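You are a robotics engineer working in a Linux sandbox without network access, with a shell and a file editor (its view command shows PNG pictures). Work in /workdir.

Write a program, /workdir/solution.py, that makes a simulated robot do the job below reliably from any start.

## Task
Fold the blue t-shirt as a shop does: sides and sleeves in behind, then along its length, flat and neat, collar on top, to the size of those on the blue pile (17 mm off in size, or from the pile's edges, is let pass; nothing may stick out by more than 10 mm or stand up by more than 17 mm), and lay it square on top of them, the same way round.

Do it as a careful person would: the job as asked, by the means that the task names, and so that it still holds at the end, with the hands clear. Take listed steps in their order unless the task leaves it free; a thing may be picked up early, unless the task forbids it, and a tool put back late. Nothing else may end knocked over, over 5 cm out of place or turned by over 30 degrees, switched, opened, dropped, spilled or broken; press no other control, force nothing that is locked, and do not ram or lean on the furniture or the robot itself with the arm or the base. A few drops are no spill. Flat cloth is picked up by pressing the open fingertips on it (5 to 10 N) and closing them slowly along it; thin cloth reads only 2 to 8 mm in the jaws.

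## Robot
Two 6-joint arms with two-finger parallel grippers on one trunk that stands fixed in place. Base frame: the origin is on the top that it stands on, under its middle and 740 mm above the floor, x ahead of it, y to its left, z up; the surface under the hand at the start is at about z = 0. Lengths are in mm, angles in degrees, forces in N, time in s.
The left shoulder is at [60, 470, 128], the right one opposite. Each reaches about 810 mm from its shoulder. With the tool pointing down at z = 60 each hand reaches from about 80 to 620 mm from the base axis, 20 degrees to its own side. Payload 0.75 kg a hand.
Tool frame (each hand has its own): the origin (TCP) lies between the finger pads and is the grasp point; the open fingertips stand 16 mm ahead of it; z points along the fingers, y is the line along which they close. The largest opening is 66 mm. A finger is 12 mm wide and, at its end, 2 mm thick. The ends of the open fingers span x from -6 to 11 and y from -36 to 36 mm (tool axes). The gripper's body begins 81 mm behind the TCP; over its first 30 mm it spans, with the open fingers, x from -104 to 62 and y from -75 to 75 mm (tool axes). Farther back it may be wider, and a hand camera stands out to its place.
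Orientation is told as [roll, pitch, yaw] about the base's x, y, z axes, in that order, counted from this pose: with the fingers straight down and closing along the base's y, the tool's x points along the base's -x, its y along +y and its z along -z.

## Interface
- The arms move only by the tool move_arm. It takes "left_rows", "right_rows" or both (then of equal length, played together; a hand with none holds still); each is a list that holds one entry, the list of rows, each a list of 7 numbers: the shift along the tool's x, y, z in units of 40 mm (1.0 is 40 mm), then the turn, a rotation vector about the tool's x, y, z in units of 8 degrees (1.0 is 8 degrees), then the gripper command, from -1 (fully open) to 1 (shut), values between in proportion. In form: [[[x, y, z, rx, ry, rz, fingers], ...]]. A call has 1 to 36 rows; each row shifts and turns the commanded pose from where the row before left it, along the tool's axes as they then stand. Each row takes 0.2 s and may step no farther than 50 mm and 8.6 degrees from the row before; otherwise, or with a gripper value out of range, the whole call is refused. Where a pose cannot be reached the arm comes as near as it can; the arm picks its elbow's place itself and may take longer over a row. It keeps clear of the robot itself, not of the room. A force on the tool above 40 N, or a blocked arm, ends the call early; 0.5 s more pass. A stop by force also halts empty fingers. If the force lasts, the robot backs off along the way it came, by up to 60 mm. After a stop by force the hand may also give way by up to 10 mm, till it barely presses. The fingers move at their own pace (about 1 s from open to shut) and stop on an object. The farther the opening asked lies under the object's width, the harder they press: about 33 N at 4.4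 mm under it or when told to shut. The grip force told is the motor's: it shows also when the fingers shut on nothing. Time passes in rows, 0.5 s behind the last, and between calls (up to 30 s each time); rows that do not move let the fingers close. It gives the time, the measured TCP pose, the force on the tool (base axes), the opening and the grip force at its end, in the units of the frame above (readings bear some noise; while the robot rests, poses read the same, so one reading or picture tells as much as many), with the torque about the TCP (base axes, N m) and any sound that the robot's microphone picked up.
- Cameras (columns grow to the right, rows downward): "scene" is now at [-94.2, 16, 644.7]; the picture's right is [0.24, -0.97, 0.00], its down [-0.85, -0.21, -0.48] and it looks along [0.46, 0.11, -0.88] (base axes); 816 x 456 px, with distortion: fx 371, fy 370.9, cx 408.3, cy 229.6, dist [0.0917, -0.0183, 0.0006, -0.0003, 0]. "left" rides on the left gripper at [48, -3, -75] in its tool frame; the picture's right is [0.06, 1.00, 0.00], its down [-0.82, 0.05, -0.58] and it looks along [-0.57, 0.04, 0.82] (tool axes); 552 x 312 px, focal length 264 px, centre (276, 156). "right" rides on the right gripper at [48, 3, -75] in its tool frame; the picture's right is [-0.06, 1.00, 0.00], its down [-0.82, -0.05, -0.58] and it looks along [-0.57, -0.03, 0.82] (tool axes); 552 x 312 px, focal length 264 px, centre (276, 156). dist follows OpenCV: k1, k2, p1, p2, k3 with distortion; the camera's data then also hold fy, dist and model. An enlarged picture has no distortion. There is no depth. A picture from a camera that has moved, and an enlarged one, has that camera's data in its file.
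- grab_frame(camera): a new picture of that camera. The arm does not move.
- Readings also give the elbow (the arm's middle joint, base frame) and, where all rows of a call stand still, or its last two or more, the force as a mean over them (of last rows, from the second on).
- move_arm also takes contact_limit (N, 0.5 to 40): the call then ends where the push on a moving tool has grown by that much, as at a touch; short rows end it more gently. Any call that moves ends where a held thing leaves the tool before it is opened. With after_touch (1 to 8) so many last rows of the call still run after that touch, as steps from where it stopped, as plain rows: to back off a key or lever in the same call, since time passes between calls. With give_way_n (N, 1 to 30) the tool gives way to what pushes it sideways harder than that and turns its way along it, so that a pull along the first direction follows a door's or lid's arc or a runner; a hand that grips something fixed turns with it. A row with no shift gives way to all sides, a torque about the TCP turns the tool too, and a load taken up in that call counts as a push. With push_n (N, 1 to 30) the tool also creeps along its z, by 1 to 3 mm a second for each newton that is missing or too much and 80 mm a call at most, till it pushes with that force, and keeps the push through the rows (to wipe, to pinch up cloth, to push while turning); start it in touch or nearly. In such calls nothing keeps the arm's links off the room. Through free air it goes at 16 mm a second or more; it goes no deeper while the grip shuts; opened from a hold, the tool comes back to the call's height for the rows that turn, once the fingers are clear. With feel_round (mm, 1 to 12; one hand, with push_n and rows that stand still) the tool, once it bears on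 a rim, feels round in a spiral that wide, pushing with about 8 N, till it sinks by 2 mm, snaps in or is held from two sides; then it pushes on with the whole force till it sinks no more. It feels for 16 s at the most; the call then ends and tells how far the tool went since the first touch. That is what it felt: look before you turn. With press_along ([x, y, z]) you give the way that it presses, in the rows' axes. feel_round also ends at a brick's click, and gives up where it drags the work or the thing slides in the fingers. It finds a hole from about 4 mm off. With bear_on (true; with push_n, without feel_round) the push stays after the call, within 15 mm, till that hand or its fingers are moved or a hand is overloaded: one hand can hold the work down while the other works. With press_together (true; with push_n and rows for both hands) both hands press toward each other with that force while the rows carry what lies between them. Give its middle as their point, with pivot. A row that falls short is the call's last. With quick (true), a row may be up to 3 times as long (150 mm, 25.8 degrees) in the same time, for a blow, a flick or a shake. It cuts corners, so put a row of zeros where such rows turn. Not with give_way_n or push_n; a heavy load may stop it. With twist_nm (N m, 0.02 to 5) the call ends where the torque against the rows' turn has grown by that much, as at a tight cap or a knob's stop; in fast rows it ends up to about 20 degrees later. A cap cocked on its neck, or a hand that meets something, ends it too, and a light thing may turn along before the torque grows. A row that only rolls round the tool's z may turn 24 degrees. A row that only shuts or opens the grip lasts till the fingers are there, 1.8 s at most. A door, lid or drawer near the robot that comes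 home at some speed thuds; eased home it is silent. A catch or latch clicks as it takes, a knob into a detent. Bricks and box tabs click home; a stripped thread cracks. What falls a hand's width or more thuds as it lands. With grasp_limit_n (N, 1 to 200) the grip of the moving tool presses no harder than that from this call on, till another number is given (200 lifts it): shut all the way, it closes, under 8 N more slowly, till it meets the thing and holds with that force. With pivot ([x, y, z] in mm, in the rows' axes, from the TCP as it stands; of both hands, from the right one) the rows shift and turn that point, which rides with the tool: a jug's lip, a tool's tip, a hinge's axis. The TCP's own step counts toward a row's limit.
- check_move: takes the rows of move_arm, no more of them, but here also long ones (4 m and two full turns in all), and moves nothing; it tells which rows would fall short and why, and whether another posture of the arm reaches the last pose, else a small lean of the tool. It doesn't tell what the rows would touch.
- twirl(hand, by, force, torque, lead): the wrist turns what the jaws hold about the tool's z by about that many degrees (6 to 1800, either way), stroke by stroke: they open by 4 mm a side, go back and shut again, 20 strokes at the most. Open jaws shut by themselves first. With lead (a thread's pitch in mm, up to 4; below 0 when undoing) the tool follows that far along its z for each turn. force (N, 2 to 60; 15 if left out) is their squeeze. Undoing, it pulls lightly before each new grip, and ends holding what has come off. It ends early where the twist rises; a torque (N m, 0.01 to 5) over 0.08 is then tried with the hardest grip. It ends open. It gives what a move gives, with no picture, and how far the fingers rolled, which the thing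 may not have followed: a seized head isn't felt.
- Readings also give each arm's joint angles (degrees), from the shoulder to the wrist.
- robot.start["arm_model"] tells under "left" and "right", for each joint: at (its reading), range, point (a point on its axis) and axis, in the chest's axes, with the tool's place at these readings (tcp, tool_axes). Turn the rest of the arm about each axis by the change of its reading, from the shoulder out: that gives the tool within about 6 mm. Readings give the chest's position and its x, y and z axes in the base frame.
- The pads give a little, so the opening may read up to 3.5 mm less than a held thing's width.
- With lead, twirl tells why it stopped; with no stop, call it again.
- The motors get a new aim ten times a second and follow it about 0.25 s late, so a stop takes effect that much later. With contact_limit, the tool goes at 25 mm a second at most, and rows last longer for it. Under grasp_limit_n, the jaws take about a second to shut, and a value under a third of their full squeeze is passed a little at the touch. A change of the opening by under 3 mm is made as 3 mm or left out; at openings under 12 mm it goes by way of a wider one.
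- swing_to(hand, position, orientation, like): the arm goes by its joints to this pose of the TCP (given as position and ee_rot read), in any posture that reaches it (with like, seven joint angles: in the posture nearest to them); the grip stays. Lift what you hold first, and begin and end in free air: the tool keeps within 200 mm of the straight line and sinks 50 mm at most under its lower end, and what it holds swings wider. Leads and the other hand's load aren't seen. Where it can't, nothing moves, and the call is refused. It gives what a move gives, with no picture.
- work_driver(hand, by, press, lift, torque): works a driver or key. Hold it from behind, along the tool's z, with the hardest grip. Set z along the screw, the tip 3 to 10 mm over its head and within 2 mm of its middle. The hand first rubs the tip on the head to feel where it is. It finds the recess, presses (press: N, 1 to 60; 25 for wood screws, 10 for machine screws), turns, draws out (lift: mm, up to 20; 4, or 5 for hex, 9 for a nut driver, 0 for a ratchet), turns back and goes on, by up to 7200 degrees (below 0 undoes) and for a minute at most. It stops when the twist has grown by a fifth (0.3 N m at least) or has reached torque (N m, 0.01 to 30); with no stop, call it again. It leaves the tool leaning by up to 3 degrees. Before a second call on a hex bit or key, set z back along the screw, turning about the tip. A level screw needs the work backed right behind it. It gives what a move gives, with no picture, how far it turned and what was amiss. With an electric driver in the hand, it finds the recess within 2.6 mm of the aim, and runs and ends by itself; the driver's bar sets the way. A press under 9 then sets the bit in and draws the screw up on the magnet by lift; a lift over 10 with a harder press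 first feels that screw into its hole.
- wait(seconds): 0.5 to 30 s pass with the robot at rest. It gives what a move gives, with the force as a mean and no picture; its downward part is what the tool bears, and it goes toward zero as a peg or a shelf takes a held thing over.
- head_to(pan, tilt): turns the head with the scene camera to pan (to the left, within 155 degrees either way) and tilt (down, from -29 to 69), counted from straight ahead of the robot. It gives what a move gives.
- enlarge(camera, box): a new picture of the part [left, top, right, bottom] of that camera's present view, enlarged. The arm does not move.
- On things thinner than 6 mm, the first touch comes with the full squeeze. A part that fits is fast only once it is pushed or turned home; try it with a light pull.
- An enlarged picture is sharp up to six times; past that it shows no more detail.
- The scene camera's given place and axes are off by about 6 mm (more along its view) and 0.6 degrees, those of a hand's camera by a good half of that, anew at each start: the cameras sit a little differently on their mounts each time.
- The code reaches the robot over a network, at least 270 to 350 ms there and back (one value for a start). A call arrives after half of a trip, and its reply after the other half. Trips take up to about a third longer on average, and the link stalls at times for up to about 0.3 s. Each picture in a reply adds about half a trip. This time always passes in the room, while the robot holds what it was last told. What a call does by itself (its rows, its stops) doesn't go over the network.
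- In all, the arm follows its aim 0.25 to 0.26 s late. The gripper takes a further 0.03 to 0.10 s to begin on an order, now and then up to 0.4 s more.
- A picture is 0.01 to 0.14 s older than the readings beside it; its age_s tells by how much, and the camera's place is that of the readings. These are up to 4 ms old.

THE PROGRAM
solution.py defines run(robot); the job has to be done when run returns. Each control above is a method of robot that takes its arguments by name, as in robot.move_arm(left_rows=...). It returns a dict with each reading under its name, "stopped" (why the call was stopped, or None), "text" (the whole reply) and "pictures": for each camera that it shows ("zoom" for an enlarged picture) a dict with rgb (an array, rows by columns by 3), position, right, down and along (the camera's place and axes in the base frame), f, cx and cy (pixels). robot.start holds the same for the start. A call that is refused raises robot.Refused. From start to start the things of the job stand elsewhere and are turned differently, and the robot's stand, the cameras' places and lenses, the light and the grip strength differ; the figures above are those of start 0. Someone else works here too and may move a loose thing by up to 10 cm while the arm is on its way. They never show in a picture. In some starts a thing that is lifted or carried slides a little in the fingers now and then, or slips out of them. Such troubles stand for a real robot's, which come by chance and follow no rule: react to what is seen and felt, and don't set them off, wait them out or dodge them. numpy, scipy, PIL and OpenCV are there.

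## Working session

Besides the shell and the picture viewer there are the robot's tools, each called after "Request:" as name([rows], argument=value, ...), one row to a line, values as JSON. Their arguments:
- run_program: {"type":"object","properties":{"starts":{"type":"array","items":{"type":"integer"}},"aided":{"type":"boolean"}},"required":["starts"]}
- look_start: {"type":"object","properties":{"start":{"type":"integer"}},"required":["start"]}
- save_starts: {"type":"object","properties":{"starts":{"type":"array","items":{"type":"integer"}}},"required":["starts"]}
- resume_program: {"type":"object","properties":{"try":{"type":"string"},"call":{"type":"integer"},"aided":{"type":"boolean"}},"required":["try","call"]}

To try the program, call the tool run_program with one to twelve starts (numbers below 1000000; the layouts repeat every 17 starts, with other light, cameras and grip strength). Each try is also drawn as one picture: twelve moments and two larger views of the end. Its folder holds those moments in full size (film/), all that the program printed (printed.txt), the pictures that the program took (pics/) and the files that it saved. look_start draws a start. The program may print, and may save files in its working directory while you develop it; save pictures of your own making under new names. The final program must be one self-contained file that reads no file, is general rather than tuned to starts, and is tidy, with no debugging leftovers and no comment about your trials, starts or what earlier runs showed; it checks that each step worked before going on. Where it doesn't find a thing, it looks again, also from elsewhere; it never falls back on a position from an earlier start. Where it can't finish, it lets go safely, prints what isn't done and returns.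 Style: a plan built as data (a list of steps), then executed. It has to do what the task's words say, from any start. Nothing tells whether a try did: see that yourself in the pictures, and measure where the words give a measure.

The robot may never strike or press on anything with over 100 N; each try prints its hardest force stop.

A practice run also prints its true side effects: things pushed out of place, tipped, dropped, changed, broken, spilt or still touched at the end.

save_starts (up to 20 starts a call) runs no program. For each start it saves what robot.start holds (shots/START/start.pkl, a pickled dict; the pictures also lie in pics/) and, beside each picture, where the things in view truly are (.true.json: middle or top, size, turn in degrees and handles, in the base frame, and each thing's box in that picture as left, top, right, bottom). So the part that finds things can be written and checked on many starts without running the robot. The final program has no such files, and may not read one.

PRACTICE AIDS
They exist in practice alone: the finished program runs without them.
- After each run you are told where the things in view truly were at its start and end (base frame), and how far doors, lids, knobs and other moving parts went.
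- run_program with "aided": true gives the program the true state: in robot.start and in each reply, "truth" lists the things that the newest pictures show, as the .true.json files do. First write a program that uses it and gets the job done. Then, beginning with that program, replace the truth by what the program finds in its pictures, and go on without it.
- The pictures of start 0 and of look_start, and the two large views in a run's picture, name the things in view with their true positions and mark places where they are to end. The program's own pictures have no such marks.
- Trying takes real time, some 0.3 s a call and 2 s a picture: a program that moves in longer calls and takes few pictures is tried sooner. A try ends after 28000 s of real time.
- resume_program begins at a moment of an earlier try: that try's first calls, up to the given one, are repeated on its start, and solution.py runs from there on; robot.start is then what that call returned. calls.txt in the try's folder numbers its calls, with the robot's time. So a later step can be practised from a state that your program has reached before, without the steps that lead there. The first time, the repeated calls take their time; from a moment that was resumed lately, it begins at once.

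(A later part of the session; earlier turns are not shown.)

Request:
run_program(starts=[0,1,5,8,11,13], aided=true)

```text
start 0: the program ran to its end; ended at 71 s after 46 calls; force stops 1, the hardest at 40 N; side effects: none; picture: runs/005_start0/film.png
truly, at the start (base frame, mm): blue t-shirt middle [290.0, 169.0, 2.0], its own corners (two of the hem, then the upper outer ends) [[40.0, 306.0, 2.0], [80.0, -24.0, 2.0], [434.0, -68.0, 3.0], [374.0, 433.0, 3.0]], the middle of its top edge [491.0, 193.0, 2.0], 100% lying open; folded blue t-shirt middle [136.0, -213.0, 31.0], turned -72.0 degrees; folded blue t-shirt middle [150.0, -214.0, 10.0], turned -74.0 degrees
truly, at the end (base frame, mm): blue t-shirt middle [333.0, 38.0, 21.0], its own corners (two of the hem, then the upper outer ends) [[311.0, 33.0, 2.0], [325.0, -8.0, 1.0], [367.0, 53.0, 43.0], [442.0, 12.0, 1.0]], the middle of its top edge [402.0, 6.0, 2.0], 26% lying open; folded blue t-shirt middle [136.0, -213.0, 31.0], turned -72.0 degrees; folded blue t-shirt middle [150.0, -214.0, 10.0], turned -74.0 degrees
.0, 73.6, 17.4, 52.9, -43.8]
   resync left [-4.7  1.7 15.8]
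   resync right [ 1.9 -1.4  2.8]
[36] hang n=10 {} real=26.3 cmd={'right': ([450.0, 31.0, 250.0], [-10.1, -37.7, 91.3], 0.0), 'left': ([450.0, 188.0, 250.0], [-0.0, -25.0, -90.0], 0.0)} t=58.5 stop=None
   right tip=[448.6, 26.5, 269.2] r=[-11.1, -38.2, 91.7] F=[-6.3, -6.8, -1.9] T=[-0.29, 0.11, 0.08] w=6.3 gf=6.1 q=[46.1, 35.3, 0.0, 35.8, 18.1, 73.6, -41.4]
   left tip=[447.9, 191.7, 253.2] r=[-0.5, -25.2, -89.8] F=[-11.6, 5.2, -6.4] T=[-0.03, -0.23, 0.12] w=0.0 gf=24.1 q=[25.6, 15.1, 0.0, 66.1, 22.8, 88.0, -63.0]
[38] lay n=12 {} real=30.0 cmd={'right': ([190.0, 31.0, 14.0], [0.0, -25.0, 90.0], 0.0), 'left': ([190.0, 188.0, 14.0], [-0.0, -25.0, -90.0], 0.0)} t=62.3 stop=None
   right tip=[196.2, 34.4, 26.5] r=[-1.5, -25.5, 90.6] F=[3.2, 5.6, -0.3] T=[-0.11, 0.16, -0.01] w=6.3 gf=5.8 q=[72.2, 23.9, 0.0, 97.6, 11.3, 34.2, -26.1]
   left tip=[191.0, 187.0, 24.5] r=[0.4, -25.7, -90.6] F=[1.3, -0.6, 4.5] T=[0.14, 0.11, -0.06] w=0.0 gf=23.8 q=[55.4, -7.4, 0.0, 143.0, 33.0, 26.6, -62.6]
[42] open n=3 {} real=14.0 cmd={'left': ([190.0, 188.0, 15.0], [-0.0, -25.0, -90.0], 30.0), 'right': ([190.0, 31.0, 15.0], [0.0, -25.0, 90.0], 30.0)} t=65.7 stop=None
   left tip=[190.2, 187.1, 23.5] r=[0.2, -25.8, -90.3] F=[1.4, -1.1, 0.9] T=[-0.02, -0.02, 0.03] w=30.0 gf=0.1 q=[55.5, -7.4, 0.0, 143.3, 33.7, 26.3, -62.9]
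   right tip=[196.3, 33.6, 25.6] r=[-1.5, -25.5, 90.6] F=[1.3, 1.0, -1.6] T=[0.26, -0.06, -0.08] w=30.3 gf=0.1 q=[72.2, 23.9, 0.0, 97.8, 11.3, 34.1, -26.1]
[43] up n=2 {} real=9.6 cmd={'left': ([190.0, 188.0, 75.0], [-0.0, -25.0, -90.0], 30.0), 'right': ([190.0, 31.0, 75.0], [0.0, -25.0, 90.0], 30.0)} t=67.0 stop=None
   left tip=[187.3, 191.3, 75.9] r=[-0.6, -24.9, -90.0] F=[0.5, -0.6, -6.1] T=[-0.14, -0.07, 0.1] w=30.0 gf=0.0 q=[55.4, -15.9, 0.0, 138.4, 22.9, 39.2, -50.2]
   right tip=[193.9, 30.2, 76.2] r=[-1.0, -24.7, 90.2] F=[1.2, 1.5, -6.4] T=[0.2, -0.03, -0.02] w=30.3 gf=0.0 q=[72.4, 19.3, 0.0, 94.2, 9.3, 43.1, -23.2]
[44] away n=10 {} real=3.3 cmd={'left': ([380.0, 430.0, 200.0], [-0.0, -0.0, -90.0], 30.0), 'right': ([330.0, -330.0, 200.0], [0.0, -0.0, 90.0], 30.0)} t=69.8 stop=None
   left tip=[377.6, 431.2, 202.9] r=[-0.5, -1.2, -90.2] F=[-7.1, 0.1, -6.0] T=[-0.14, -0.23, 0.03] w=30.0 gf=0.1 q=[6.2, -7.2, 0.0, 100.0, 1.2, 87.6, -84.1]
   right tip=[328.1, -329.1, 202.3] r=[-0.2, -1.1, 89.6] F=[1.0, 0.9, -5.7] T=[0.19, -0.18, -0.05] w=30.3 gf=0.1 q=[27.1, -11.1, 0.0, 104.1, 0.9, 86.3, -62.7]

start 1: the program ran to its end; ended at 78 s after 48 calls; force stops 0; side effects: none; picture: runs/005_start1/film.png
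truly, at the start (base frame, mm): blue t-shirt middle [291.0, 87.0, 2.0], its own corners (two of the hem, then the upper outer ends) [[37.0, 216.0, 2.0], [87.0, -113.0, 2.0], [443.0, -145.0, 3.0], [366.0, 354.0, 3.0]], the middle of its top edge [492.0, 118.0, 2.0], 100% lying open; folded blue t-shirt middle [253.0, -287.0, 31.0], turned -92.0 degrees; folded blue t-shirt middle [263.0, -297.0, 10.0], turned -94.0 degrees
truly, at the end (base frame, mm): blue t-shirt middle [285.0, 115.0, 13.0], its own corners (two of the hem, then the upper outer ends) [[390.0, 177.0, 11.0], [376.0, 22.0, 9.0], [355.0, 117.0, 7.0], [350.0, 102.0, 5.0]], the middle of its top edge [394.0, 119.0, 2.0], 30% lying open; folded blue t-shirt middle [253.0, -287.0, 31.0], turned -92.0 degrees; folded blue t-shirt middle [263.0, -297.0, 10.0], turned -94.0 degrees
, 0.0, 73.8, 16.8, 53.4, -43.4]
   resync left [-3.9  3.   6.6]
   resync right [ -3.5  -3.9 -10.7]
[38] hang n=11 {} real=39.3 cmd={'right': ([450.0, 31.0, 250.0], [-10.1, -37.7, 91.3], 0.0), 'left': ([450.0, 188.0, 250.0], [-0.0, -25.0, -90.0], 0.0)} t=65.2 stop=None
   right tip=[448.7, 29.1, 260.0] r=[-10.0, -36.0, 91.3] F=[-12.2, -12.9, -8.2] T=[-0.28, 0.11, -0.01] w=5.5 gf=5.6 q=[46.5, 38.8, 0.0, 30.3, 16.8, 77.7, -40.2]
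   left tip=[450.7, 187.5, 254.6] r=[-0.2, -24.2, -89.6] F=[-11.2, 4.5, -6.3] T=[-0.01, -0.23, 0.09] w=3.6 gf=31.2 q=[26.4, 16.2, 0.0, 63.8, 21.6, 88.8, -61.6]
[40] lay n=12 {} real=28.3 cmd={'right': ([190.0, 31.0, 14.0], [0.0, -25.0, 90.0], 0.0), 'left': ([190.0, 188.0, 14.0], [-0.0, -25.0, -90.0], 0.0)} t=68.9 stop=None
   right tip=[194.9, 31.9, 25.6] r=[-0.6, -23.8, 90.2] F=[2.1, 5.5, 2.0] T=[-0.2, 0.13, 0.01] w=5.5 gf=5.1 q=[72.2, 24.3, 0.0, 96.5, 11.1, 36.7, -25.5]
   left tip=[194.8, 192.5, 21.1] r=[0.6, -24.7, -90.1] F=[2.4, -2.6, 3.5] T=[0.09, 0.09, -0.13] w=3.6 gf=31.3 q=[54.6, -7.2, 0.0, 143.3, 31.6, 26.5, -61.7]
[44] open n=3 {} real=21.8 cmd={'left': ([190.0, 188.0, 15.0], [-0.0, -25.0, -90.0], 30.0), 'right': ([190.0, 31.0, 15.0], [0.0, -25.0, 90.0], 30.0)} t=72.9 stop=None
   left tip=[192.3, 191.3, 19.5] r=[0.9, -24.7, -90.2] F=[-1.1, 3.2, 2.7] T=[0.07, 0.17, -0.03] w=29.5 gf=0.1 q=[55.6, -7.0, 0.0, 143.5, 31.2, 25.7, -60.6]
   right tip=[193.2, 26.6, 19.7] r=[-0.5, -23.2, 90.0] F=[3.1, 7.9, -2.2] T=[-0.17, 0.05, 0.04] w=29.5 gf=0.1 q=[72.3, 24.3, 0.0, 97.7, 10.9, 36.3, -25.3]
[45] up n=2 {} real=8.6 cmd={'left': ([190.0, 188.0, 75.0], [-0.0, -25.0, -90.0], 30.0), 'right': ([190.0, 31.0, 75.0], [0.0, -25.0, 90.0], 30.0)} t=74.1 stop=None
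   left tip=[189.8, 190.7, 72.3] r=[0.3, -23.8, -89.7] F=[0.6, 0.8, -6.7] T=[-0.17, -0.08, 0.07] w=29.5 gf=0.1 q=[56.2, -15.1, 0.0, 138.1, 20.6, 38.5, -47.6]
   right tip=[189.5, 24.2, 70.7] r=[-0.1, -22.5, 89.8] F=[0.3, 0.2, -6.4] T=[0.24, 0.03, -0.01] w=29.5 gf=0.0 q=[72.6, 19.7, 0.0, 94.0, 9.0, 45.1, -22.3]
[46] away n=10 {} real=4.2 cmd={'left': ([380.0, 430.0, 200.0], [-0.0, -0.0, -90.0], 30.0), 'right': ([330.0, -330.0, 200.0], [0.0, -0.0, 90.0], 30.0)} t=76.9 stop=None
   left tip=[374.3, 430.2, 203.0] r=[0.1, -0.1, -90.0] F=[-7.4, 1.2, -4.6] T=[-0.1, -0.2, 0.03] w=29.5 gf=0.0 q=[7.1, -8.1, 0.0, 100.9, 0.1, 87.1, -82.9]
   right tip=[330.0, -327.5, 209.0] r=[0.4, 0.8, 89.7] F=[-0.6, -0.8, -6.9] T=[0.19, -0.15, -0.01] w=29.5 gf=0.0 q=[28.2, -9.7, 0.0, 101.4, -0.5, 89.1, -61.5]

start 5: the program ran to its end; ended at 68 s after 47 calls; force stops 0; side effects: none; picture: runs/005_start5/film.png
truly, at the start (base frame, mm): blue t-shirt middle [277.0, 122.0, 2.0], its own corners (two of the hem, then the upper outer ends) [[9.0, 220.0, 2.0], [98.0, -101.0, 2.0], [455.0, -91.0, 3.0], [320.0, 395.0, 3.0]], the middle of its top edge [472.0, 176.0, 2.0], 100% lying open; folded blue t-shirt middle [168.0, -257.0, 31.0], turned -114.0 degrees; folded blue t-shirt middle [173.0, -264.0, 10.0], turned -117.0 degrees
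truly, at the end (base frame, mm): blue t-shirt middle [294.0, 111.0, 14.0], its own corners (two of the hem, then the upper outer ends) [[392.0, 186.0, 7.0], [334.0, 52.0, 2.0], [376.0, 7.0, 1.0], [349.0, 101.0, 4.0]], the middle of its top edge [407.0, 159.0, 15.0], 33% lying open; folded blue t-shirt middle [168.0, -257.0, 31.0], turned -114.0 degrees; folded blue t-shirt middle [173.0, -264.0, 10.0], turned -117.0 degrees
, 34.9, 0.0, 75.2, 19.3, 50.3, -45.1]
   resync left [-0.7  0.2  1.9]
   resync right [ 1.7 -0.4 -8.7]
[37] hang n=11 {} real=59.5 cmd={'right': ([450.0, 31.0, 250.0], [-10.1, -37.7, 91.3], 0.0), 'left': ([450.0, 188.0, 250.0], [-0.0, -25.0, -90.0], 0.0)} t=56.0 stop=None
   right tip=[451.0, 25.5, 264.0] r=[-10.6, -39.3, 91.0] F=[-1.3, 0.5, 0.9] T=[-0.27, 0.12, 0.07] w=2.1 gf=23.5 q=[45.6, 34.0, 0.0, 39.6, 19.5, 70.8, -42.2]
   left tip=[447.2, 187.5, 257.1] r=[0.5, -25.9, -90.1] F=[-11.6, 3.0, -7.3] T=[-0.08, -0.25, 0.15] w=4.6 gf=26.3 q=[26.0, 14.5, 0.0, 66.4, 22.9, 86.9, -62.7]
[39] lay n=12 {} real=57.6 cmd={'right': ([190.0, 31.0, 14.0], [0.0, -25.0, 90.0], 0.0), 'left': ([190.0, 188.0, 14.0], [-0.0, -25.0, -90.0], 0.0)} t=59.8 stop=None
   right tip=[198.2, 37.2, 30.9] r=[-1.2, -27.1, 89.8] F=[0.7, 2.3, 3.3] T=[-0.17, 0.15, -0.02] w=2.1 gf=24.5 q=[71.9, 23.5, 0.0, 97.9, 12.7, 32.9, -26.7]
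   left tip=[197.4, 184.7, 23.8] r=[1.5, -26.2, -90.5] F=[1.7, 0.2, 5.0] T=[0.14, 0.09, -0.1] w=4.6 gf=26.1 q=[55.1, -6.8, 0.0, 142.9, 33.6, 25.1, -63.5]
[43] open n=3 {} real=21.8 cmd={'left': ([190.0, 188.0, 15.0], [-0.0, -25.0, -90.0], 30.0), 'right': ([190.0, 31.0, 15.0], [0.0, -25.0, 90.0], 30.0)} t=63.0 stop=None
   left tip=[196.8, 186.1, 21.3] r=[1.5, -25.7, -90.4] F=[0.7, 1.0, 2.8] T=[0.08, 0.25, -0.05] w=30.6 gf=0.0 q=[55.4, -6.6, 0.0, 143.1, 32.6, 24.8, -62.2]
   right tip=[198.4, 36.1, 28.2] r=[-1.3, -27.2, 90.0] F=[0.6, 2.4, 1.1] T=[-0.08, -0.05, 0.08] w=29.9 gf=0.1 q=[71.9, 23.5, 0.0, 98.5, 12.9, 32.2, -27.1]
[44] up n=2 {} real=7.9 cmd={'left': ([190.0, 188.0, 75.0], [-0.0, -25.0, -90.0], 30.0), 'right': ([190.0, 31.0, 75.0], [0.0, -25.0, 90.0], 30.0)} t=64.3 stop=None
   left tip=[193.7, 190.8, 73.1] r=[0.9, -24.8, -89.9] F=[-0.3, -0.3, -5.9] T=[-0.14, -0.07, 0.1] w=30.6 gf=0.0 q=[55.5, -15.3, 0.0, 138.5, 21.5, 37.5, -49.2]
   right tip=[196.4, 30.2, 71.9] r=[-0.6, -25.5, 89.1] F=[1.1, 0.9, -7.0] T=[0.2, -0.02, -0.03] w=29.9 gf=0.2 q=[72.0, 19.3, 0.0, 95.2, 10.2, 41.2, -23.3]
[45] away n=10 {} real=2.7 cmd={'left': ([380.0, 430.0, 200.0], [-0.0, -0.0, -90.0], 30.0), 'right': ([330.0, -330.0, 200.0], [0.0, -0.0, 90.0], 30.0)} t=67.1 stop=None
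   left tip=[376.6, 430.9, 202.0] r=[0.8, -1.6, -89.6] F=[-7.6, 0.4, -5.0] T=[-0.13, -0.2, 0.01] w=30.6 gf=0.2 q=[6.1, -8.3, 0.0, 101.3, 1.5, 86.0, -83.7]
   right tip=[327.6, -333.3, 193.2] r=[0.5, -2.3, 88.8] F=[0.9, 1.3, -5.4] T=[0.21, -0.13, -0.02] w=29.9 gf=0.0 q=[25.4, -11.4, 0.0, 106.2, 2.2, 84.6, -63.6]

start 8: the program ran to its end; ended at 77 s after 48 calls; force stops 1, the hardest at 43 N; side effects: none; picture: runs/005_start8/film.png
truly, at the start (base frame, mm): blue t-shirt middle [306.0, 121.0, 2.0], its own corners (two of the hem, then the upper outer ends) [[73.0, 286.0, 2.0], [76.0, -47.0, 2.0], [423.0, -130.0, 3.0], [419.0, 374.0, 3.0]], the middle of its top edge [509.0, 123.0, 2.0], 100% lying open; folded blue t-shirt middle [169.0, -247.0, 31.0], turned -92.0 degrees; folded blue t-shirt middle [180.0, -257.0, 10.0], turned -94.0 degrees
truly, at the end (base frame, mm): blue t-shirt middle [187.0, 63.0, 17.0], its own corners (two of the hem, then the upper outer ends) [[96.0, 113.0, 5.0], [119.0, 75.0, 24.0], [141.0, -11.0, 2.0], [200.0, 229.0, 1.0]], the middle of its top edge [320.0, -7.0, 2.0], 34% lying open; folded blue t-shirt middle [169.0, -247.0, 31.0], turned -92.0 degrees; folded blue t-shirt middle [180.0, -257.0, 10.0], turned -94.0 degrees
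34.4, 0.0, 74.7, 18.4, 52.0, -44.9]
   resync left [-7.3  2.2 18.5]
   resync right [ 2.3 -4.6 -3. ]
[38] hang n=10 {} real=3.1 cmd={'right': ([450.0, 31.0, 250.0], [-10.1, -37.7, 91.3], 0.0), 'left': ([450.0, 188.0, 250.0], [-0.0, -25.0, -90.0], 0.0)} t=65.0 stop=None
   right tip=[453.7, 22.5, 261.8] r=[-10.3, -38.1, 90.7] F=[-12.5, -12.7, -7.9] T=[-0.23, 0.09, 0.01] w=0.0 gf=16.6 q=[45.3, 35.2, 0.0, 37.4, 18.7, 72.7, -41.8]
   left tip=[447.9, 186.3, 253.0] r=[-0.8, -24.7, -89.9] F=[-10.2, 4.4, -6.0] T=[0.01, -0.25, 0.11] w=0.0 gf=17.6 q=[26.4, 16.0, 0.0, 64.6, 22.3, 88.7, -62.2]
[40] lay n=12 {} real=7.5 cmd={'right': ([190.0, 31.0, 14.0], [0.0, -25.0, 90.0], 0.0), 'left': ([190.0, 188.0, 14.0], [-0.0, -25.0, -90.0], 0.0)} t=68.9 stop=None
   right tip=[198.2, 31.2, 28.5] r=[-1.2, -26.1, 90.1] F=[0.9, 3.8, 3.1] T=[-0.22, 0.06, 0.08] w=0.0 gf=16.9 q=[71.8, 23.2, 0.0, 98.6, 12.3, 33.5, -26.8]
   left tip=[188.8, 188.7, 23.6] r=[0.1, -25.3, -90.9] F=[1.3, -0.4, 4.5] T=[0.17, 0.15, -0.2] w=0.0 gf=17.4 q=[55.5, -7.5, 0.0, 143.2, 32.6, 27.0, -62.4]
[44] open n=3 {} real=16.9 cmd={'left': ([190.0, 188.0, 15.0], [-0.0, -25.0, -90.0], 30.0), 'right': ([190.0, 31.0, 15.0], [0.0, -25.0, 90.0], 30.0)} t=72.1 stop=None
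   left tip=[187.4, 189.9, 21.6] r=[-0.3, -24.7, -90.1] F=[0.0, 1.4, -0.7] T=[-0.08, -0.04, 0.07] w=30.0 gf=0.0 q=[55.9, -7.3, 0.0, 143.3, 31.7, 27.0, -60.6]
   right tip=[198.4, 31.2, 27.4] r=[-1.2, -26.3, 90.0] F=[0.8, 3.0, 1.7] T=[-0.2, 0.07, 0.04] w=29.9 gf=0.0 q=[71.8, 23.2, 0.0, 98.9, 12.5, 33.1, -27.0]
[45] up n=2 {} real=11.1 cmd={'left': ([190.0, 188.0, 75.0], [-0.0, -25.0, -90.0], 30.0), 'right': ([190.0, 31.0, 75.0], [0.0, -25.0, 90.0], 30.0)} t=73.4 stop=None
   left tip=[186.4, 191.6, 75.4] r=[-0.7, -24.1, -90.2] F=[-0.2, 0.4, -6.1] T=[-0.21, -0.09, 0.1] w=30.0 gf=0.0 q=[55.8, -15.6, 0.0, 138.0, 22.1, 39.9, -49.5]
   right tip=[196.0, 25.7, 71.8] r=[-0.7, -24.9, 89.9] F=[0.5, -0.1, -5.2] T=[0.2, 0.0, -0.07] w=30.0 gf=0.1 q=[71.8, 19.0, 0.0, 95.7, 10.3, 41.9, -24.3]
[46] away n=10 {} real=5.3 cmd={'left': ([380.0, 430.0, 200.0], [-0.0, -0.0, -90.0], 30.0), 'right': ([330.0, -330.0, 200.0], [0.0, -0.0, 90.0], 30.0)} t=76.2 stop=None
   left tip=[375.9, 427.4, 206.8] r=[-0.5, -0.5, -90.3] F=[-7.3, 0.4, -4.9] T=[-0.12, -0.23, 0.0] w=30.0 gf=0.0 q=[7.3, -7.4, 0.0, 99.4, 0.5, 88.4, -83.1]
   right tip=[328.3, -334.2, 199.4] r=[0.3, -1.5, 89.3] F=[0.0, 0.0, -5.5] T=[0.15, -0.14, 0.01] w=30.0 gf=0.0 q=[25.8, -11.3, 0.0, 104.8, 1.5, 86.0, -63.7]

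start 11: the program ran to its end; ended at 69 s after 46 calls; force stops 0; side effects: none; picture: runs/005_start11/film.png
truly, at the start (base frame, mm): blue t-shirt middle [288.0, 166.0, 2.0], its own corners (two of the hem, then the upper outer ends) [[18.0, 258.0, 2.0], [115.0, -61.0, 2.0], [471.0, -42.0, 3.0], [324.0, 441.0, 3.0]], the middle of its top edge [482.0, 225.0, 2.0], 100% lying open; folded blue t-shirt middle [134.0, -231.0, 31.0], turned -98.0 degrees; folded blue t-shirt middle [143.0, -246.0, 10.0], turned -101.0 degrees
truly, at the end (base frame, mm): blue t-shirt middle [371.0, 99.0, 7.0], its own corners (two of the hem, then the upper outer ends) [[150.0, 72.0, 2.0], [140.0, 55.0, 2.0], [475.0, 172.0, 8.0], [496.0, 10.0, 2.0]], the middle of its top edge [567.0, 114.0, 2.0], 47% lying open; folded blue t-shirt middle [134.0, -231.0, 31.0], turned -98.0 degrees; folded blue t-shirt middle [143.0, -246.0, 10.0], turned -101.0 degrees
5, 0.0, 73.7, 17.3, 53.6, -44.1]
   resync left [ 2.1  2.5 11.1]
   resync right [-0.3 -3.9 -0.1]
[36] hang n=10 {} real=3.8 cmd={'right': ([450.0, 31.0, 250.0], [-10.1, -37.7, 91.3], 0.0), 'left': ([450.0, 188.0, 250.0], [-0.0, -25.0, -90.0], 0.0)} t=56.9 stop=None
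   right tip=[451.9, 24.8, 265.4] r=[-10.8, -37.6, 91.8] F=[-4.1, -5.1, -1.2] T=[-0.18, 0.08, 0.03] w=0.0 gf=25.9 q=[45.7, 36.4, 0.0, 34.4, 18.2, 74.8, -41.8]
   left tip=[450.8, 190.7, 254.9] r=[0.9, -25.4, -90.1] F=[-10.6, 3.1, -5.1] T=[0.02, -0.14, 0.08] w=0.0 gf=24.1 q=[25.7, 14.8, 0.0, 66.2, 22.3, 86.9, -63.1]
[38] lay n=12 {} real=4.8 cmd={'right': ([190.0, 31.0, 14.0], [0.0, -25.0, 90.0], 0.0), 'left': ([190.0, 188.0, 14.0], [-0.0, -25.0, -90.0], 0.0)} t=60.6 stop=None
   right tip=[194.4, 30.4, 26.1] r=[-1.1, -25.0, 90.9] F=[3.3, 6.6, 0.5] T=[-0.17, 0.12, 0.01] w=0.0 gf=26.0 q=[72.2, 23.6, 0.0, 98.1, 11.8, 34.8, -26.8]
   left tip=[200.6, 186.0, 19.8] r=[1.9, -25.9, -90.8] F=[2.0, -1.3, 3.8] T=[0.11, 0.06, -0.12] w=0.0 gf=24.7 q=[54.5, -6.0, 0.0, 142.9, 34.0, 24.5, -64.8]
[42] open n=3 {} real=15.1 cmd={'left': ([190.0, 188.0, 15.0], [-0.0, -25.0, -90.0], 30.0), 'right': ([190.0, 31.0, 15.0], [0.0, -25.0, 90.0], 30.0)} t=64.3 stop=None
   left tip=[199.7, 187.1, 18.2] r=[1.7, -25.8, -90.6] F=[2.5, -3.5, -0.4] T=[-0.03, -0.02, 0.05] w=30.0 gf=0.1 q=[54.7, -6.0, 0.0, 143.2, 34.1, 24.2, -64.6]
   right tip=[194.6, 29.9, 25.6] r=[-1.2, -25.0, 90.9] F=[2.0, 4.0, 0.5] T=[-0.07, -0.01, 0.03] w=30.0 gf=0.1 q=[72.2, 23.5, 0.0, 98.3, 11.7, 34.6, -26.8]
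[43] up n=2 {} real=8.1 cmd={'left': ([190.0, 188.0, 75.0], [-0.0, -25.0, -90.0], 30.0), 'right': ([190.0, 31.0, 75.0], [0.0, -25.0, 90.0], 30.0)} t=65.5 stop=None
   left tip=[195.6, 193.3, 71.2] r=[0.9, -24.9, -90.1] F=[0.5, -0.4, -6.2] T=[-0.11, -0.06, 0.06] w=30.0 gf=0.0 q=[54.6, -15.2, 0.0, 138.8, 22.3, 37.4, -50.9]
   right tip=[192.7, 22.9, 72.3] r=[-0.7, -23.7, 90.7] F=[-0.2, 0.3, -6.2] T=[0.24, -0.03, -0.04] w=30.0 gf=0.1 q=[72.1, 18.8, 0.0, 95.4, 9.7, 43.4, -24.2]
[44] away n=10 {} real=2.6 cmd={'left': ([380.0, 430.0, 200.0], [-0.0, -0.0, -90.0], 30.0), 'right': ([330.0, -330.0, 200.0], [0.0, -0.0, 90.0], 30.0)} t=68.3 stop=None
   left tip=[380.2, 431.3, 203.0] r=[0.9, -1.1, -89.9] F=[-7.6, 0.8, -4.2] T=[-0.06, -0.19, 0.0] w=30.0 gf=0.1 q=[6.3, -7.7, 0.0, 100.5, 1.0, 86.2, -83.7]
   right tip=[330.2, -333.9, 202.6] r=[0.1, -0.4, 89.9] F=[0.8, -0.3, -6.0] T=[0.18, -0.19, -0.02] w=30.0 gf=0.1 q=[26.5, -10.8, 0.0, 103.7, 0.4, 86.9, -63.5]

start 13: the program ran to its end; ended at 76 s after 47 calls; force stops 0; side effects: none; picture: runs/005_start13/film.png
truly, at the start (base frame, mm): blue t-shirt middle [262.0, 162.0, 2.0], its own corners (two of the hem, then the upper outer ends) [[-14.0, 234.0, 2.0], [106.0, -77.0, 2.0], [460.0, -32.0, 3.0], [277.0, 439.0, 3.0]], the middle of its top edge [451.0, 236.0, 2.0], 100% lying open; folded blue t-shirt middle [160.0, -218.0, 31.0], turned -72.0 degrees; folded blue t-shirt middle [173.0, -218.0, 10.0], turned -75.0 degrees
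truly, at the end (base frame, mm): blue t-shirt middle [328.0, 48.0, 19.0], its own corners (two of the hem, then the upper outer ends) [[293.0, 39.0, 2.0], [309.0, -14.0, 2.0], [372.0, 38.0, 28.0], [458.0, 44.0, 1.0]], the middle of its top edge [403.0, -19.0, 2.0], 29% lying open; folded blue t-shirt middle [160.0, -218.0, 31.0], turned -72.0 degrees; folded blue t-shirt middle [173.0, -218.0, 10.0], turned -75.0 degrees
, 0.0, 74.4, 18.6, 51.3, -44.6]
   resync left [-7.2  0.8 10.1]
   resync right [ 1.1  1.  -0. ]
[37] hang n=10 {} real=24.8 cmd={'right': ([450.0, 31.0, 250.0], [-10.1, -37.7, 91.3], 0.0), 'left': ([450.0, 188.0, 250.0], [-0.0, -25.0, -90.0], 0.0)} t=63.3 stop=None
   right tip=[450.0, 22.3, 263.8] r=[-10.8, -38.9, 91.0] F=[-9.6, -9.6, -5.7] T=[-0.27, 0.1, 0.04] w=3.8 gf=10.2 q=[45.5, 33.2, 0.0, 40.9, 19.1, 70.5, -42.3]
   left tip=[445.9, 190.5, 253.2] r=[-0.5, -24.8, -89.6] F=[-10.2, 5.1, -7.2] T=[0.01, -0.18, 0.08] w=0.0 gf=26.0 q=[26.1, 14.9, 0.0, 66.3, 22.2, 87.9, -62.4]
[39] lay n=12 {} real=26.4 cmd={'right': ([190.0, 31.0, 14.0], [0.0, -25.0, 90.0], 0.0), 'left': ([190.0, 188.0, 14.0], [-0.0, -25.0, -90.0], 0.0)} t=67.0 stop=None
   right tip=[194.7, 38.9, 29.7] r=[-1.7, -27.3, 90.4] F=[0.9, 1.1, 4.1] T=[-0.18, 0.17, 0.03] w=3.8 gf=8.8 q=[72.5, 23.6, 0.0, 98.2, 12.1, 32.2, -26.3]
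   left tip=[189.8, 187.5, 25.0] r=[0.5, -25.3, -90.7] F=[1.1, -0.2, 3.8] T=[0.17, 0.1, -0.09] w=0.0 gf=25.6 q=[55.8, -7.7, 0.0, 143.0, 31.7, 26.8, -61.0]
[43] open n=3 {} real=17.4 cmd={'left': ([190.0, 188.0, 15.0], [-0.0, -25.0, -90.0], 30.0), 'right': ([190.0, 31.0, 15.0], [0.0, -25.0, 90.0], 30.0)} t=71.0 stop=None
   left tip=[189.6, 187.3, 23.5] r=[0.5, -25.4, -90.1] F=[0.0, -0.9, 2.6] T=[-0.01, -0.15, -0.02] w=30.0 gf=0.0 q=[56.1, -7.5, 0.0, 143.3, 32.0, 26.1, -60.7]
   right tip=[194.0, 37.2, 27.5] r=[-1.5, -27.0, 90.3] F=[-1.5, -1.7, 0.8] T=[0.25, -0.18, -0.01] w=29.6 gf=0.1 q=[72.5, 23.6, 0.0, 98.4, 12.3, 32.4, -26.4]
[44] up n=2 {} real=8.9 cmd={'left': ([190.0, 188.0, 75.0], [-0.0, -25.0, -90.0], 30.0), 'right': ([190.0, 31.0, 75.0], [0.0, -25.0, 90.0], 30.0)} t=72.2 stop=None
   left tip=[185.3, 191.6, 74.9] r=[-0.5, -24.3, -89.8] F=[-1.6, -0.7, -5.6] T=[-0.16, -0.07, 0.1] w=30.0 gf=0.1 q=[56.1, -15.8, 0.0, 138.4, 21.9, 39.2, -48.7]
   right tip=[190.9, 32.3, 72.6] r=[-0.8, -25.5, 90.1] F=[0.4, 1.6, -5.4] T=[0.23, -0.02, 0.0] w=29.6 gf=0.2 q=[72.6, 19.4, 0.0, 95.0, 10.1, 41.4, -23.6]
[45] away n=10 {} real=3.6 cmd={'left': ([380.0, 430.0, 200.0], [-0.0, -0.0, -90.0], 30.0), 'right': ([330.0, -330.0, 200.0], [0.0, -0.0, 90.0], 30.0)} t=75.1 stop=None
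   left tip=[373.9, 429.0, 202.4] r=[-0.2, -0.7, -90.0] F=[-8.1, 0.4, -4.9] T=[-0.11, -0.25, 0.0] w=30.0 gf=0.0 q=[7.0, -8.0, 0.0, 100.9, 0.7, 87.1, -83.1]
   right tip=[327.0, -329.6, 195.1] r=[0.1, -2.3, 89.7] F=[0.7, 0.4, -4.3] T=[0.15, -0.16, -0.06] w=29.6 gf=0.0 q=[26.3, -11.4, 0.0, 105.9, 2.0, 84.6, -63.6]
```

```bash
cd /workdir; ls runs/005_start1/pics; cat runs/005_start1/printed.txt | cut -c1-260 | head -70
```

```text
000_left.json
000_left.png
000_right.json
000_right.png
000_scene.json
000_scene.png
006_left.json
006_left.png
007_right.json
007_right.png
010_left.json
010_left.png
011_right.json
011_right.png
015_scene.json
015_scene.png
017_scene.json
017_scene.png
019_scene.json
019_scene.png
021_scene.json
021_scene.png
022_left.json
022_left.png
023_right.json
023_right.png
028_scene.json
028_scene.png
029_zoom.json
029_zoom.png
037_left.json
037_left.png
038_right.json
038_right.png
041_left.json
041_left.png
042_right.json
042_right.png
046_scene.json
046_scene.png
048_scene.json
048_scene.png
049_left.json
049_left.png
050_right.json
050_right.png
055_scene.json
055_scene.png
056_zoom.json
056_zoom.png
tilt 22 22 [ 92.0921603  -40.01754962   0.        ] [479.64216324  18.88062712   0.        ]
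[2] over n=26 {} real=6.0 cmd={'left': ([479.6, 18.9, 50.0], [0.0, -22.0, 8.6], 36.0), 'right': ([92.1, -40.0, 50.0], [0.0, -22.0, -171.4], 36.0)} t=7.4 stop=None
   left tip=[482.0, 19.8, 45.8] r=[1.0, -22.0, 8.2] F=[-11.8, 18.9, -1.3] T=[-0.26, -0.01, -0.13] w=36.0 gf=0.1 q=[53.6, 54.2, 0.0, 37.6, -20.1, 79.0, 64.2]
   right tip=[94.9, -45.3, 45.4] r=[1.5, -21.3, -171.9] F=[-2.7, -8.3, -0.3] T=[-0.06, -0.08, 0.08] w=36.0 gf=0.0 q=[75.9, 25.6, 0.0, 89.4, 19.6, 75.7, -119.3]
[3] hover n=2 {} real=2.2 cmd={'left': ([479.6, 18.9, 20.0], [0.0, -22.0, 8.6], 36.0), 'right': ([92.1, -40.0, 20.0], [0.0, -22.0, -171.4], 36.0)} t=8.6 stop=None
   left tip=[482.9, 19.0, 22.0] r=[0.5, -22.2, 8.5] F=[2.4, -2.1, 4.3] T=[0.13, 0.21, 0.1] w=36.0 gf=0.0 q=[53.6, 54.6, 0.0, 41.4, -20.5, 74.6, 66.1]
   right tip=[95.9, -42.1, 19.5] r=[0.7, -21.0, -171.3] F=[0.3, 2.0, 3.5] T=[-0.25, -0.03, 0.11] w=36.0 gf=0.1 q=[75.8, 28.0, 0.0, 90.8, 20.0, 71.6, -121.2]
[4] press n=3 {} real=7.8 cmd={'left': ([477.4, 18.8, -8.0], [0.0, -22.0, 8.6], 36.0), 'right': ([89.5, -38.6, -8.0], [0.0, -22.0, -171.4], 36.0)} t=10.1 stop=None
   left tip=[484.4, 17.3, 6.6] r=[-0.1, -23.3, 8.1] F=[3.9, -8.5, 16.3] T=[0.37, 0.4, 0.14] w=36.5 gf=1.5 q=[53.8, 54.7, 0.0, 44.5, -21.7, 70.6, 67.3]
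   right tip=[95.8, -36.0, 4.8] r=[-0.5, -21.2, -171.9] F=[1.2, -2.7, 25.9] T=[-0.7, -0.12, 0.12] w=36.7 gf=2.1 q=[75.7, 29.5, 0.0, 91.3, 21.2, 68.5, -121.9]
[7] close n=6 {} real=61.9 cmd={'left': ([477.4, 18.8, -9.2], [0.0, -22.0, 8.6], 0.0), 'right': ([89.5, -38.6, -9.2], [0.0, -22.0, -171.4], 0.0)} t=18.2 stop=None
   left tip=[486.4, 18.5, 6.4] r=[-0.5, -23.8, 8.5] F=[0.5, -1.7, 14.0] T=[0.13, 0.28, 0.04] w=7.0 gf=4.4 q=[53.7, 54.3, 0.0, 45.5, -22.1, 69.6, 67.9]
   right tip=[96.2, -34.0, 4.9] r=[-1.4, -21.2, -171.7] F=[1.4, -2.9, 26.2] T=[-0.2, -0.14, 0.05] w=3.4 gf=30.8 q=[75.5, 29.5, 0.0, 91.4, 21.7, 67.8, -122.4]
[10] raise n=4 {} real=20.4 cmd={'left': ([475.9, 43.6, 50.0], [0.0, -22.0, 8.6], 0.0), 'right': ([92.3, -14.7, 50.0], [0.0, -22.0, -171.4], 0.0)} t=20.7 stop=None
   left tip=[476.9, 42.9, 33.1] r=[1.5, -21.7, 8.1] F=[13.0, -15.9, -2.4] T=[-0.14, -0.21, -0.09] w=3.4 gf=30.8 q=[52.7, 48.0, 0.0, 51.8, -20.6, 71.8, 66.1]
   right tip=[96.7, -19.2, 40.0] r=[1.4, -21.5, -171.7] F=[-1.7, -9.6, -2.0] T=[0.27, -0.03, -0.13] w=3.1 gf=30.3 q=[76.2, 30.6, 0.0, 82.0, 19.8, 77.9, -118.3]
   resync left [  1.   -0.6 -12.9]
   resync right [ 4.4 -4.5 -6. ]
[11] hang n=15 {} real=48.6 cmd={'right': ([156.0, -10.0, 365.0], [-24.5, -23.8, -179.6], 0.0), 'left': ([544.0, -10.0, 365.0], [-44.7, -57.2, 18.3], 0.0)} t=24.7 stop=None
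   right tip=[158.8, -0.4, 357.4] r=[-22.8, -23.2, 179.5] F=[6.5, 17.5, 10.4] T=[0.2, -0.13, -0.18] w=3.1 gf=31.2 q=[65.4, 22.0, 0.0, 36.6, 30.5, 105.5, -96.9]
   left tip=[540.2, -14.7, 368.9] r=[-42.9, -57.1, 16.5] F=[6.7, -9.7, 6.6] T=[0.12, 0.15, 0.12] w=3.4 gf=30.8 q=[50.8, 32.6, 0.0, 36.8, -24.3, 48.1, 48.5]
[13] lay1 n=10 {} real=29.9 cmd={'right': ([156.0, 215.0, 175.0], [-44.1, -22.1, -180.0], 0.0), 'left': ([544.0, 215.0, 175.0], [0.0, -22.0, 0.0], 0.0)} t=27.9 stop=None
   right tip=[156.1, 211.9, 165.5] r=[-41.6, -20.9, 179.2] F=[-4.3, -19.1, -3.6] T=[-0.32, -0.08, 0.14] w=3.1 gf=31.2 q=[74.2, 47.0, 0.0, 37.7, 29.8, 59.6, -103.9]
   left tip=[546.5, 212.7, 175.4] r=[1.2, -20.8, -0.1] F=[14.5, -11.1, 4.1] T=[0.14, 0.07, 0.03] w=3.1 gf=30.6 q=[32.5, 26.3, 0.0, 62.5, -12.5, 74.5, 34.2]
[15] lay2 n=6 {} real=17.2 cmd={'right': ([156.0, 122.0, 92.0], [-14.7, -23.0, -179.9], 0.0), 'left': ([544.0, 122.0, 92.0], [0.0, -22.0, 0.0], 0.0)} t=30.4 stop=None
   right tip=[162.3, 121.7, 92.5] r=[-14.0, -21.4, 179.5] F=[1.0, 1.6, 2.0] T=[0.16, -0.17, -0.15] w=2.9 gf=30.5 q=[71.7, 49.9, 0.0, 37.9, 24.3, 85.0, -105.7]
   left tip=[543.6, 124.2, 101.9] r=[1.1, -21.5, -0.7] F=[-11.9, 10.3, -2.6] T=[0.06, 0.21, 0.02] w=3.1 gf=31.1 q=[40.8, 38.9, 0.0, 55.1, -15.3, 70.6, 43.4]
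[17] lay3 n=7 {} real=20.6 cmd={'right': ([156.0, 27.0, 8.0], [0.0, -22.0, 180.0], 0.0), 'left': ([544.0, 27.0, 8.0], [-4.9, -22.6, 0.0], 0.0)} t=33.0 stop=None
   right tip=[158.3, 27.1, 6.8] r=[1.0, -21.4, -179.9] F=[4.4, 15.2, 4.0] T=[-0.12, 0.03, 0.08] w=2.9 gf=30.7 q=[70.6, 43.0, 0.0, 66.3, 20.1, 79.8, -114.9]
   left tip=[545.0, 32.1, 17.5] r=[-3.2, -22.4, -0.5] F=[-14.5, 15.5, 0.4] T=[0.24, 0.09, 0.03] w=3.1 gf=31.2 q=[46.5, 58.3, 0.0, 35.2, -14.6, 68.9, 48.5]
[21] open n=3 {} real=21.1 cmd={'left': ([544.0, 27.0, 9.0], [-4.9, -22.6, 0.0], 24.0), 'right': ([156.0, 27.0, 9.0], [0.0, -22.0, 180.0], 24.0)} t=37.0 stop=None
   left tip=[544.7, 30.5, 17.1] r=[-3.6, -22.3, -0.4] F=[-0.3, -0.7, 2.0] T=[0.21, 0.15, 0.05] w=24.2 gf=0.0 q=[46.5, 58.4, 0.0, 35.0, -14.2, 68.8, 48.5]
   right tip=[158.0, 25.2, 6.7] r=[1.3, -21.6, 179.9] F=[4.1, 12.5, 1.9] T=[0.03, -0.04, 0.05] w=24.0 gf=0.8 q=[70.5, 42.9, 0.0, 66.6, 20.1, 79.9, -114.9]
[22] up n=2 {} real=7.7 cmd={'left': ([544.0, 27.0, 69.0], [-7.4, -25.1, 0.3], 24.0), 'right': ([156.0, 27.0, 69.0], [0.0, -22.0, 180.0], 24.0)} t=38.2 stop=None
   left tip=[543.5, 29.8, 57.3] r=[-5.3, -23.7, -0.3] F=[1.1, -0.9, -5.1] T=[-0.2, -0.07, -0.06] w=24.2 gf=0.1 q=[46.6, 54.1, 0.0, 36.3, -13.8, 69.6, 47.6]
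   right tip=[157.7, 23.9, 56.2] r=[3.0, -21.9, 178.8] F=[1.4, 1.4, -5.3] T=[0.22, -0.01, -0.1] w=24.0 gf=0.1 q=[70.5, 40.6, 0.0, 61.2, 19.7, 88.5, -111.3]
[23] away n=13 {} real=3.3 cmd={'left': ([380.0, 430.0, 200.0], [-0.0, -0.0, -90.0], 24.0), 'right': ([330.0, -330.0, 200.0], [-0.0, 0.0, 90.0], 24.0)} t=41.6 stop=None
   left tip=[385.4, 425.4, 208.3] r=[-0.2, -0.2, -89.9] F=[9.2, -1.5, 1.9] T=[-0.12, -0.21, 0.0] w=24.2 gf=0.1 q=[7.7, -5.7, 0.0, 97.4, 0.2, 88.6, -82.3]
   right tip=[330.6, -330.8, 200.7] r=[0.7, 0.7, 90.3] F=[0.8, 0.8, -5.2] T=[0.21, -0.2, -0.01] w=24.0 gf=0.1 q=[27.4, -9.7, 0.0, 103.0, -0.3, 87.6, -62.9]
[26] over n=9 {} real=3.0 cmd={'left': ([352.0, 188.0, 65.0], [-0.0, -25.0, -90.0], 40.0), 'right': ([352.0, 31.0, 65.0], [0.0, -25.0, 90.0], 40.0)} t=45.2 stop=None
   left tip=[353.4, 188.1, 82.4] r=[0.8, -24.7, -90.5] F=[0.6, -0.9, 4.0] T=[0.17, 0.14, -0.11] w=40.3 gf=0.0 q=[33.4, 4.9, 0.0, 113.6, 26.6, 49.9, -72.2]
   right tip=[347.3, 23.5, 67.5] r=[-0.4, -23.3, 90.7] F=[-6.3, -9.2, 0.0] T=[-0.27, 0.13, 0.13] w=40.1 gf=0.0 q=[54.9, 32.4, 0.0, 73.8, 15.9, 55.4, -42.7]
[27] hover n=2 {} real=1.3 cmd={'left': ([352.0, 188.0, 25.0], [-0.0, -25.0, -90.0], 40.0), 'right': ([352.0, 31.0, 25.0], [0.0, -25.0, 90.0], 40.0)} t=46.4 stop=None
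   left tip=[353.0, 188.2, 42.5] r=[0.9, -24.8, -90.7] F=[0.9, -0.3, 4.7] T=[0.1, 0.14, -0.13] w=40.3 gf=0.1 q=[33.4, 9.0, 0.0, 117.1, 30.1, 43.3, -77.4]
   right tip=[352.9, 29.9, 33.8] r=[-0.9, -24.3, 90.6] F=[1.0, 2.3, 3.9] T=[-0.23, 0.08, 0.09] w=40.1 gf=0.0 q=[54.8, 35.6, 0.0, 75.3, 17.4, 49.9, -44.7]
[28] press n=3 {} real=4.4 cmd={'left': ([351.3, 187.9, -3.0], [-0.0, -25.0, -90.0], 40.0), 'right': ([351.4, 31.8, -3.0], [0.0, -25.0, 90.0], 40.0)} t=47.8 stop=None
   left tip=[354.9, 187.1, 13.4] r=[0.8, -24.9, -90.5] F=[1.3, -0.6, 4.7] T=[0.06, 0.16, -0.15] w=40.3 gf=0.1 q=[33.3, 12.9, 0.0, 118.5, 33.4, 38.8, -81.6]
   right tip=[354.0, 30.7, 5.0] r=[-0.9, -24.5, 90.5] F=[-0.4, 0.2, 5.7] T=[-0.22, 0.19, 0.13] w=40.1 gf=0.5 q=[54.7, 38.1, 0.0, 76.7, 18.6, 46.0, -46.5]
[29] press n=1 {} real=8.8 cmd={'left': ([351.3, 187.9, -10.0], [-0.0, -25.0, -90.0], 40.0), 'right': ([351.4, 31.8, -8.7], [0.0, -25.0, 90.0], 40.0)} t=48.8 stop=None
   left tip=[355.0, 187.0, 6.3] r=[0.9, -24.9, -90.4] F=[2.2, -1.7, 4.0] T=[0.13, 0.21, -0.15] w=40.3 gf=0.1 q=[33.3, 13.7, 0.0, 118.9, 34.3, 37.6, -82.7]
   right tip=[355.0, 32.4, 4.8] r=[-1.0, -25.0, 90.3] F=[-0.3, -1.6, 9.3] T=[-0.26, 0.21, 0.15] w=40.1 gf=0.2 q=[54.7, 38.2, 0.0, 76.8, 19.0, 45.4, -46.5]
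[30] press n=1 {} real=7.9 cmd={'left': ([351.3, 187.9, -17.0], [-0.0, -25.0, -90.0], 40.0), 'right': ([351.4, 31.8, -10.5], [0.0, -25.0, 90.0], 40.0)} t=49.8 stop=None
   left tip=[354.5, 186.9, -0.2] r=[0.9, -25.0, -90.6] F=[0.3, -0.8, 4.9] T=[0.08, 0.21, -0.19] w=40.3 gf=0.2 q=[33.3, 14.6, 0.0, 119.2, 35.4, 36.7, -84.2]
   right tip=[355.4, 32.9, 4.6] r=[-1.0, -25.3, 90.1] F=[0.4, -0.5, 10.2] T=[-0.21, 0.22, 0.16] w=40.1 gf=0.1 q=[54.6, 38.2, 0.0, 76.9, 19.2, 45.0, -46.6]
[31] press n=1 {} real=8.7 cmd={'left': ([351.3, 187.9, -24.0], [-0.0, -25.0, -90.0], 40.0), 'right': ([351.4, 31.8, -11.3], [0.0, -25.0, 90.0], 40.0)} t=50.8 stop=None
   left tip=[355.3, 186.6, -0.3] r=[0.8, -25.5, -90.0] F=[-7.1, 8.8, 22.8] T=[0.34, 0.08, 0.05] w=38.6 gf=0.1 q=[33.1, 14.7, 0.0, 119.5, 36.5, 36.3, -84.8]
   right tip=[355.5, 33.1, 4.5] r=[-1.0, -25.3, 90.1] F=[-4.5, -6.0, 13.6] T=[-0.32, 0.34, 0.18] w=40.1 gf=0.2 q=[54.6, 38.2, 0.0, 76.9, 19.3, 45.0, -46.6]
[34] close n=6 {} real=70.2 cmd={'left': ([351.3, 187.9, -25.2], [-0.0, -25.0, -90.0], 0.0), 'right': ([351.4, 31.8, -12.5], [0.0, -25.0, 90.0], 0.0)} t=59.5 stop=None
   left tip=[355.2, 182.4, -0.5] r=[1.1, -25.9, -90.2] F=[-5.0, 2.3, 16.5] T=[-0.08, 0.08, 0.16] w=6.5 gf=6.2 q=[33.6, 14.9, 0.0, 119.3, 37.1, 35.9, -85.1]
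   right tip=[352.2, 36.8, 4.2] r=[-1.2, -25.7, 90.7] F=[1.3, 3.6, 12.8] T=[-0.29, 0.18, 0.09] w=6.2 gf=7.5 q=[55.1, 38.3, 0.0, 76.9, 19.6, 44.5, -47.0]
[37] raise n=5 {} real=20.9 cmd={'left': ([352.0, 188.0, 55.0], [-0.0, -25.0, -90.0], 0.0), 'right': ([352.0, 31.0, 55.0], [0.0, -25.0, 90.0], 0.0)} t=62.2 stop=None
   left tip=[348.1, 191.0, 57.6] r=[-1.1, -23.9, -89.8] F=[0.3, -1.7, -6.5] T=[-0.1, -0.18, 0.12] w=3.6 gf=30.9 q=[33.3, 7.3, 0.0, 115.6, 28.0, 47.9, -74.1]
   right tip=[348.5, 27.1, 40.3] r=[0.6, -22.8, 90.1] F=[-0.4, 1.8, -6.6] T=[0.22, -0.07, -0.09] w=5.8 gf=5.6 q=[54.8, 35.4, 0.0, 73.8, 16.8, 53.4, -43.4]
   resync left [-3.9  3.   6.6]
   resync right [ -3.5  -3.9 -10.7]
[38] hang n=11 {} real=39.3 cmd={'right': ([450.0, 31.0, 250.0], [-10.1, -37.7, 91.3], 0.0), 'left': ([450.0, 188.0, 250.0], [-0.0, -25.0, -90.0], 0.0)} t=65.2 stop=None
   right tip=[448.7, 29.1, 260.0] r=[-10.0, -36.0, 91.3] F=[-12.2, -12.9, -8.2] T=[-0.28, 0.11, -0.01] w=5.5 gf=5.6 q=[46.5, 38.8, 0.0, 30.3, 16.8, 77.7, -40.2]
   left tip=[450.7, 187.5, 254.6] r=[-0.2, -24.2, -89.6] F=[-11.2, 4.5, -6.3] T=[-0.01, -0.23, 0.09] w=3.6 gf=31.2 q=[26.4, 16.2, 0.0, 63.8, 21.6, 88.8, -61.6]
[40] lay n=12 {} real=28.3 cmd={'right': ([190.0, 31.0, 14.0], [0.0, -25.0, 90.0], 0.0), 'left': ([190.0, 188.0, 14.0], [-0.0, -25.0, -90.0], 0.0)} t=68.9 stop=None
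   right tip=[194.9, 31.9, 25.6] r=[-0.6, -23.8, 90.2] F=[2.1, 5.5, 2.0] T=[-0.2, 0.13, 0.01] w=5.5 gf=5.1 q=[72.2, 24.3, 0.0, 96.5, 11.1, 36.7, -25.5]
```

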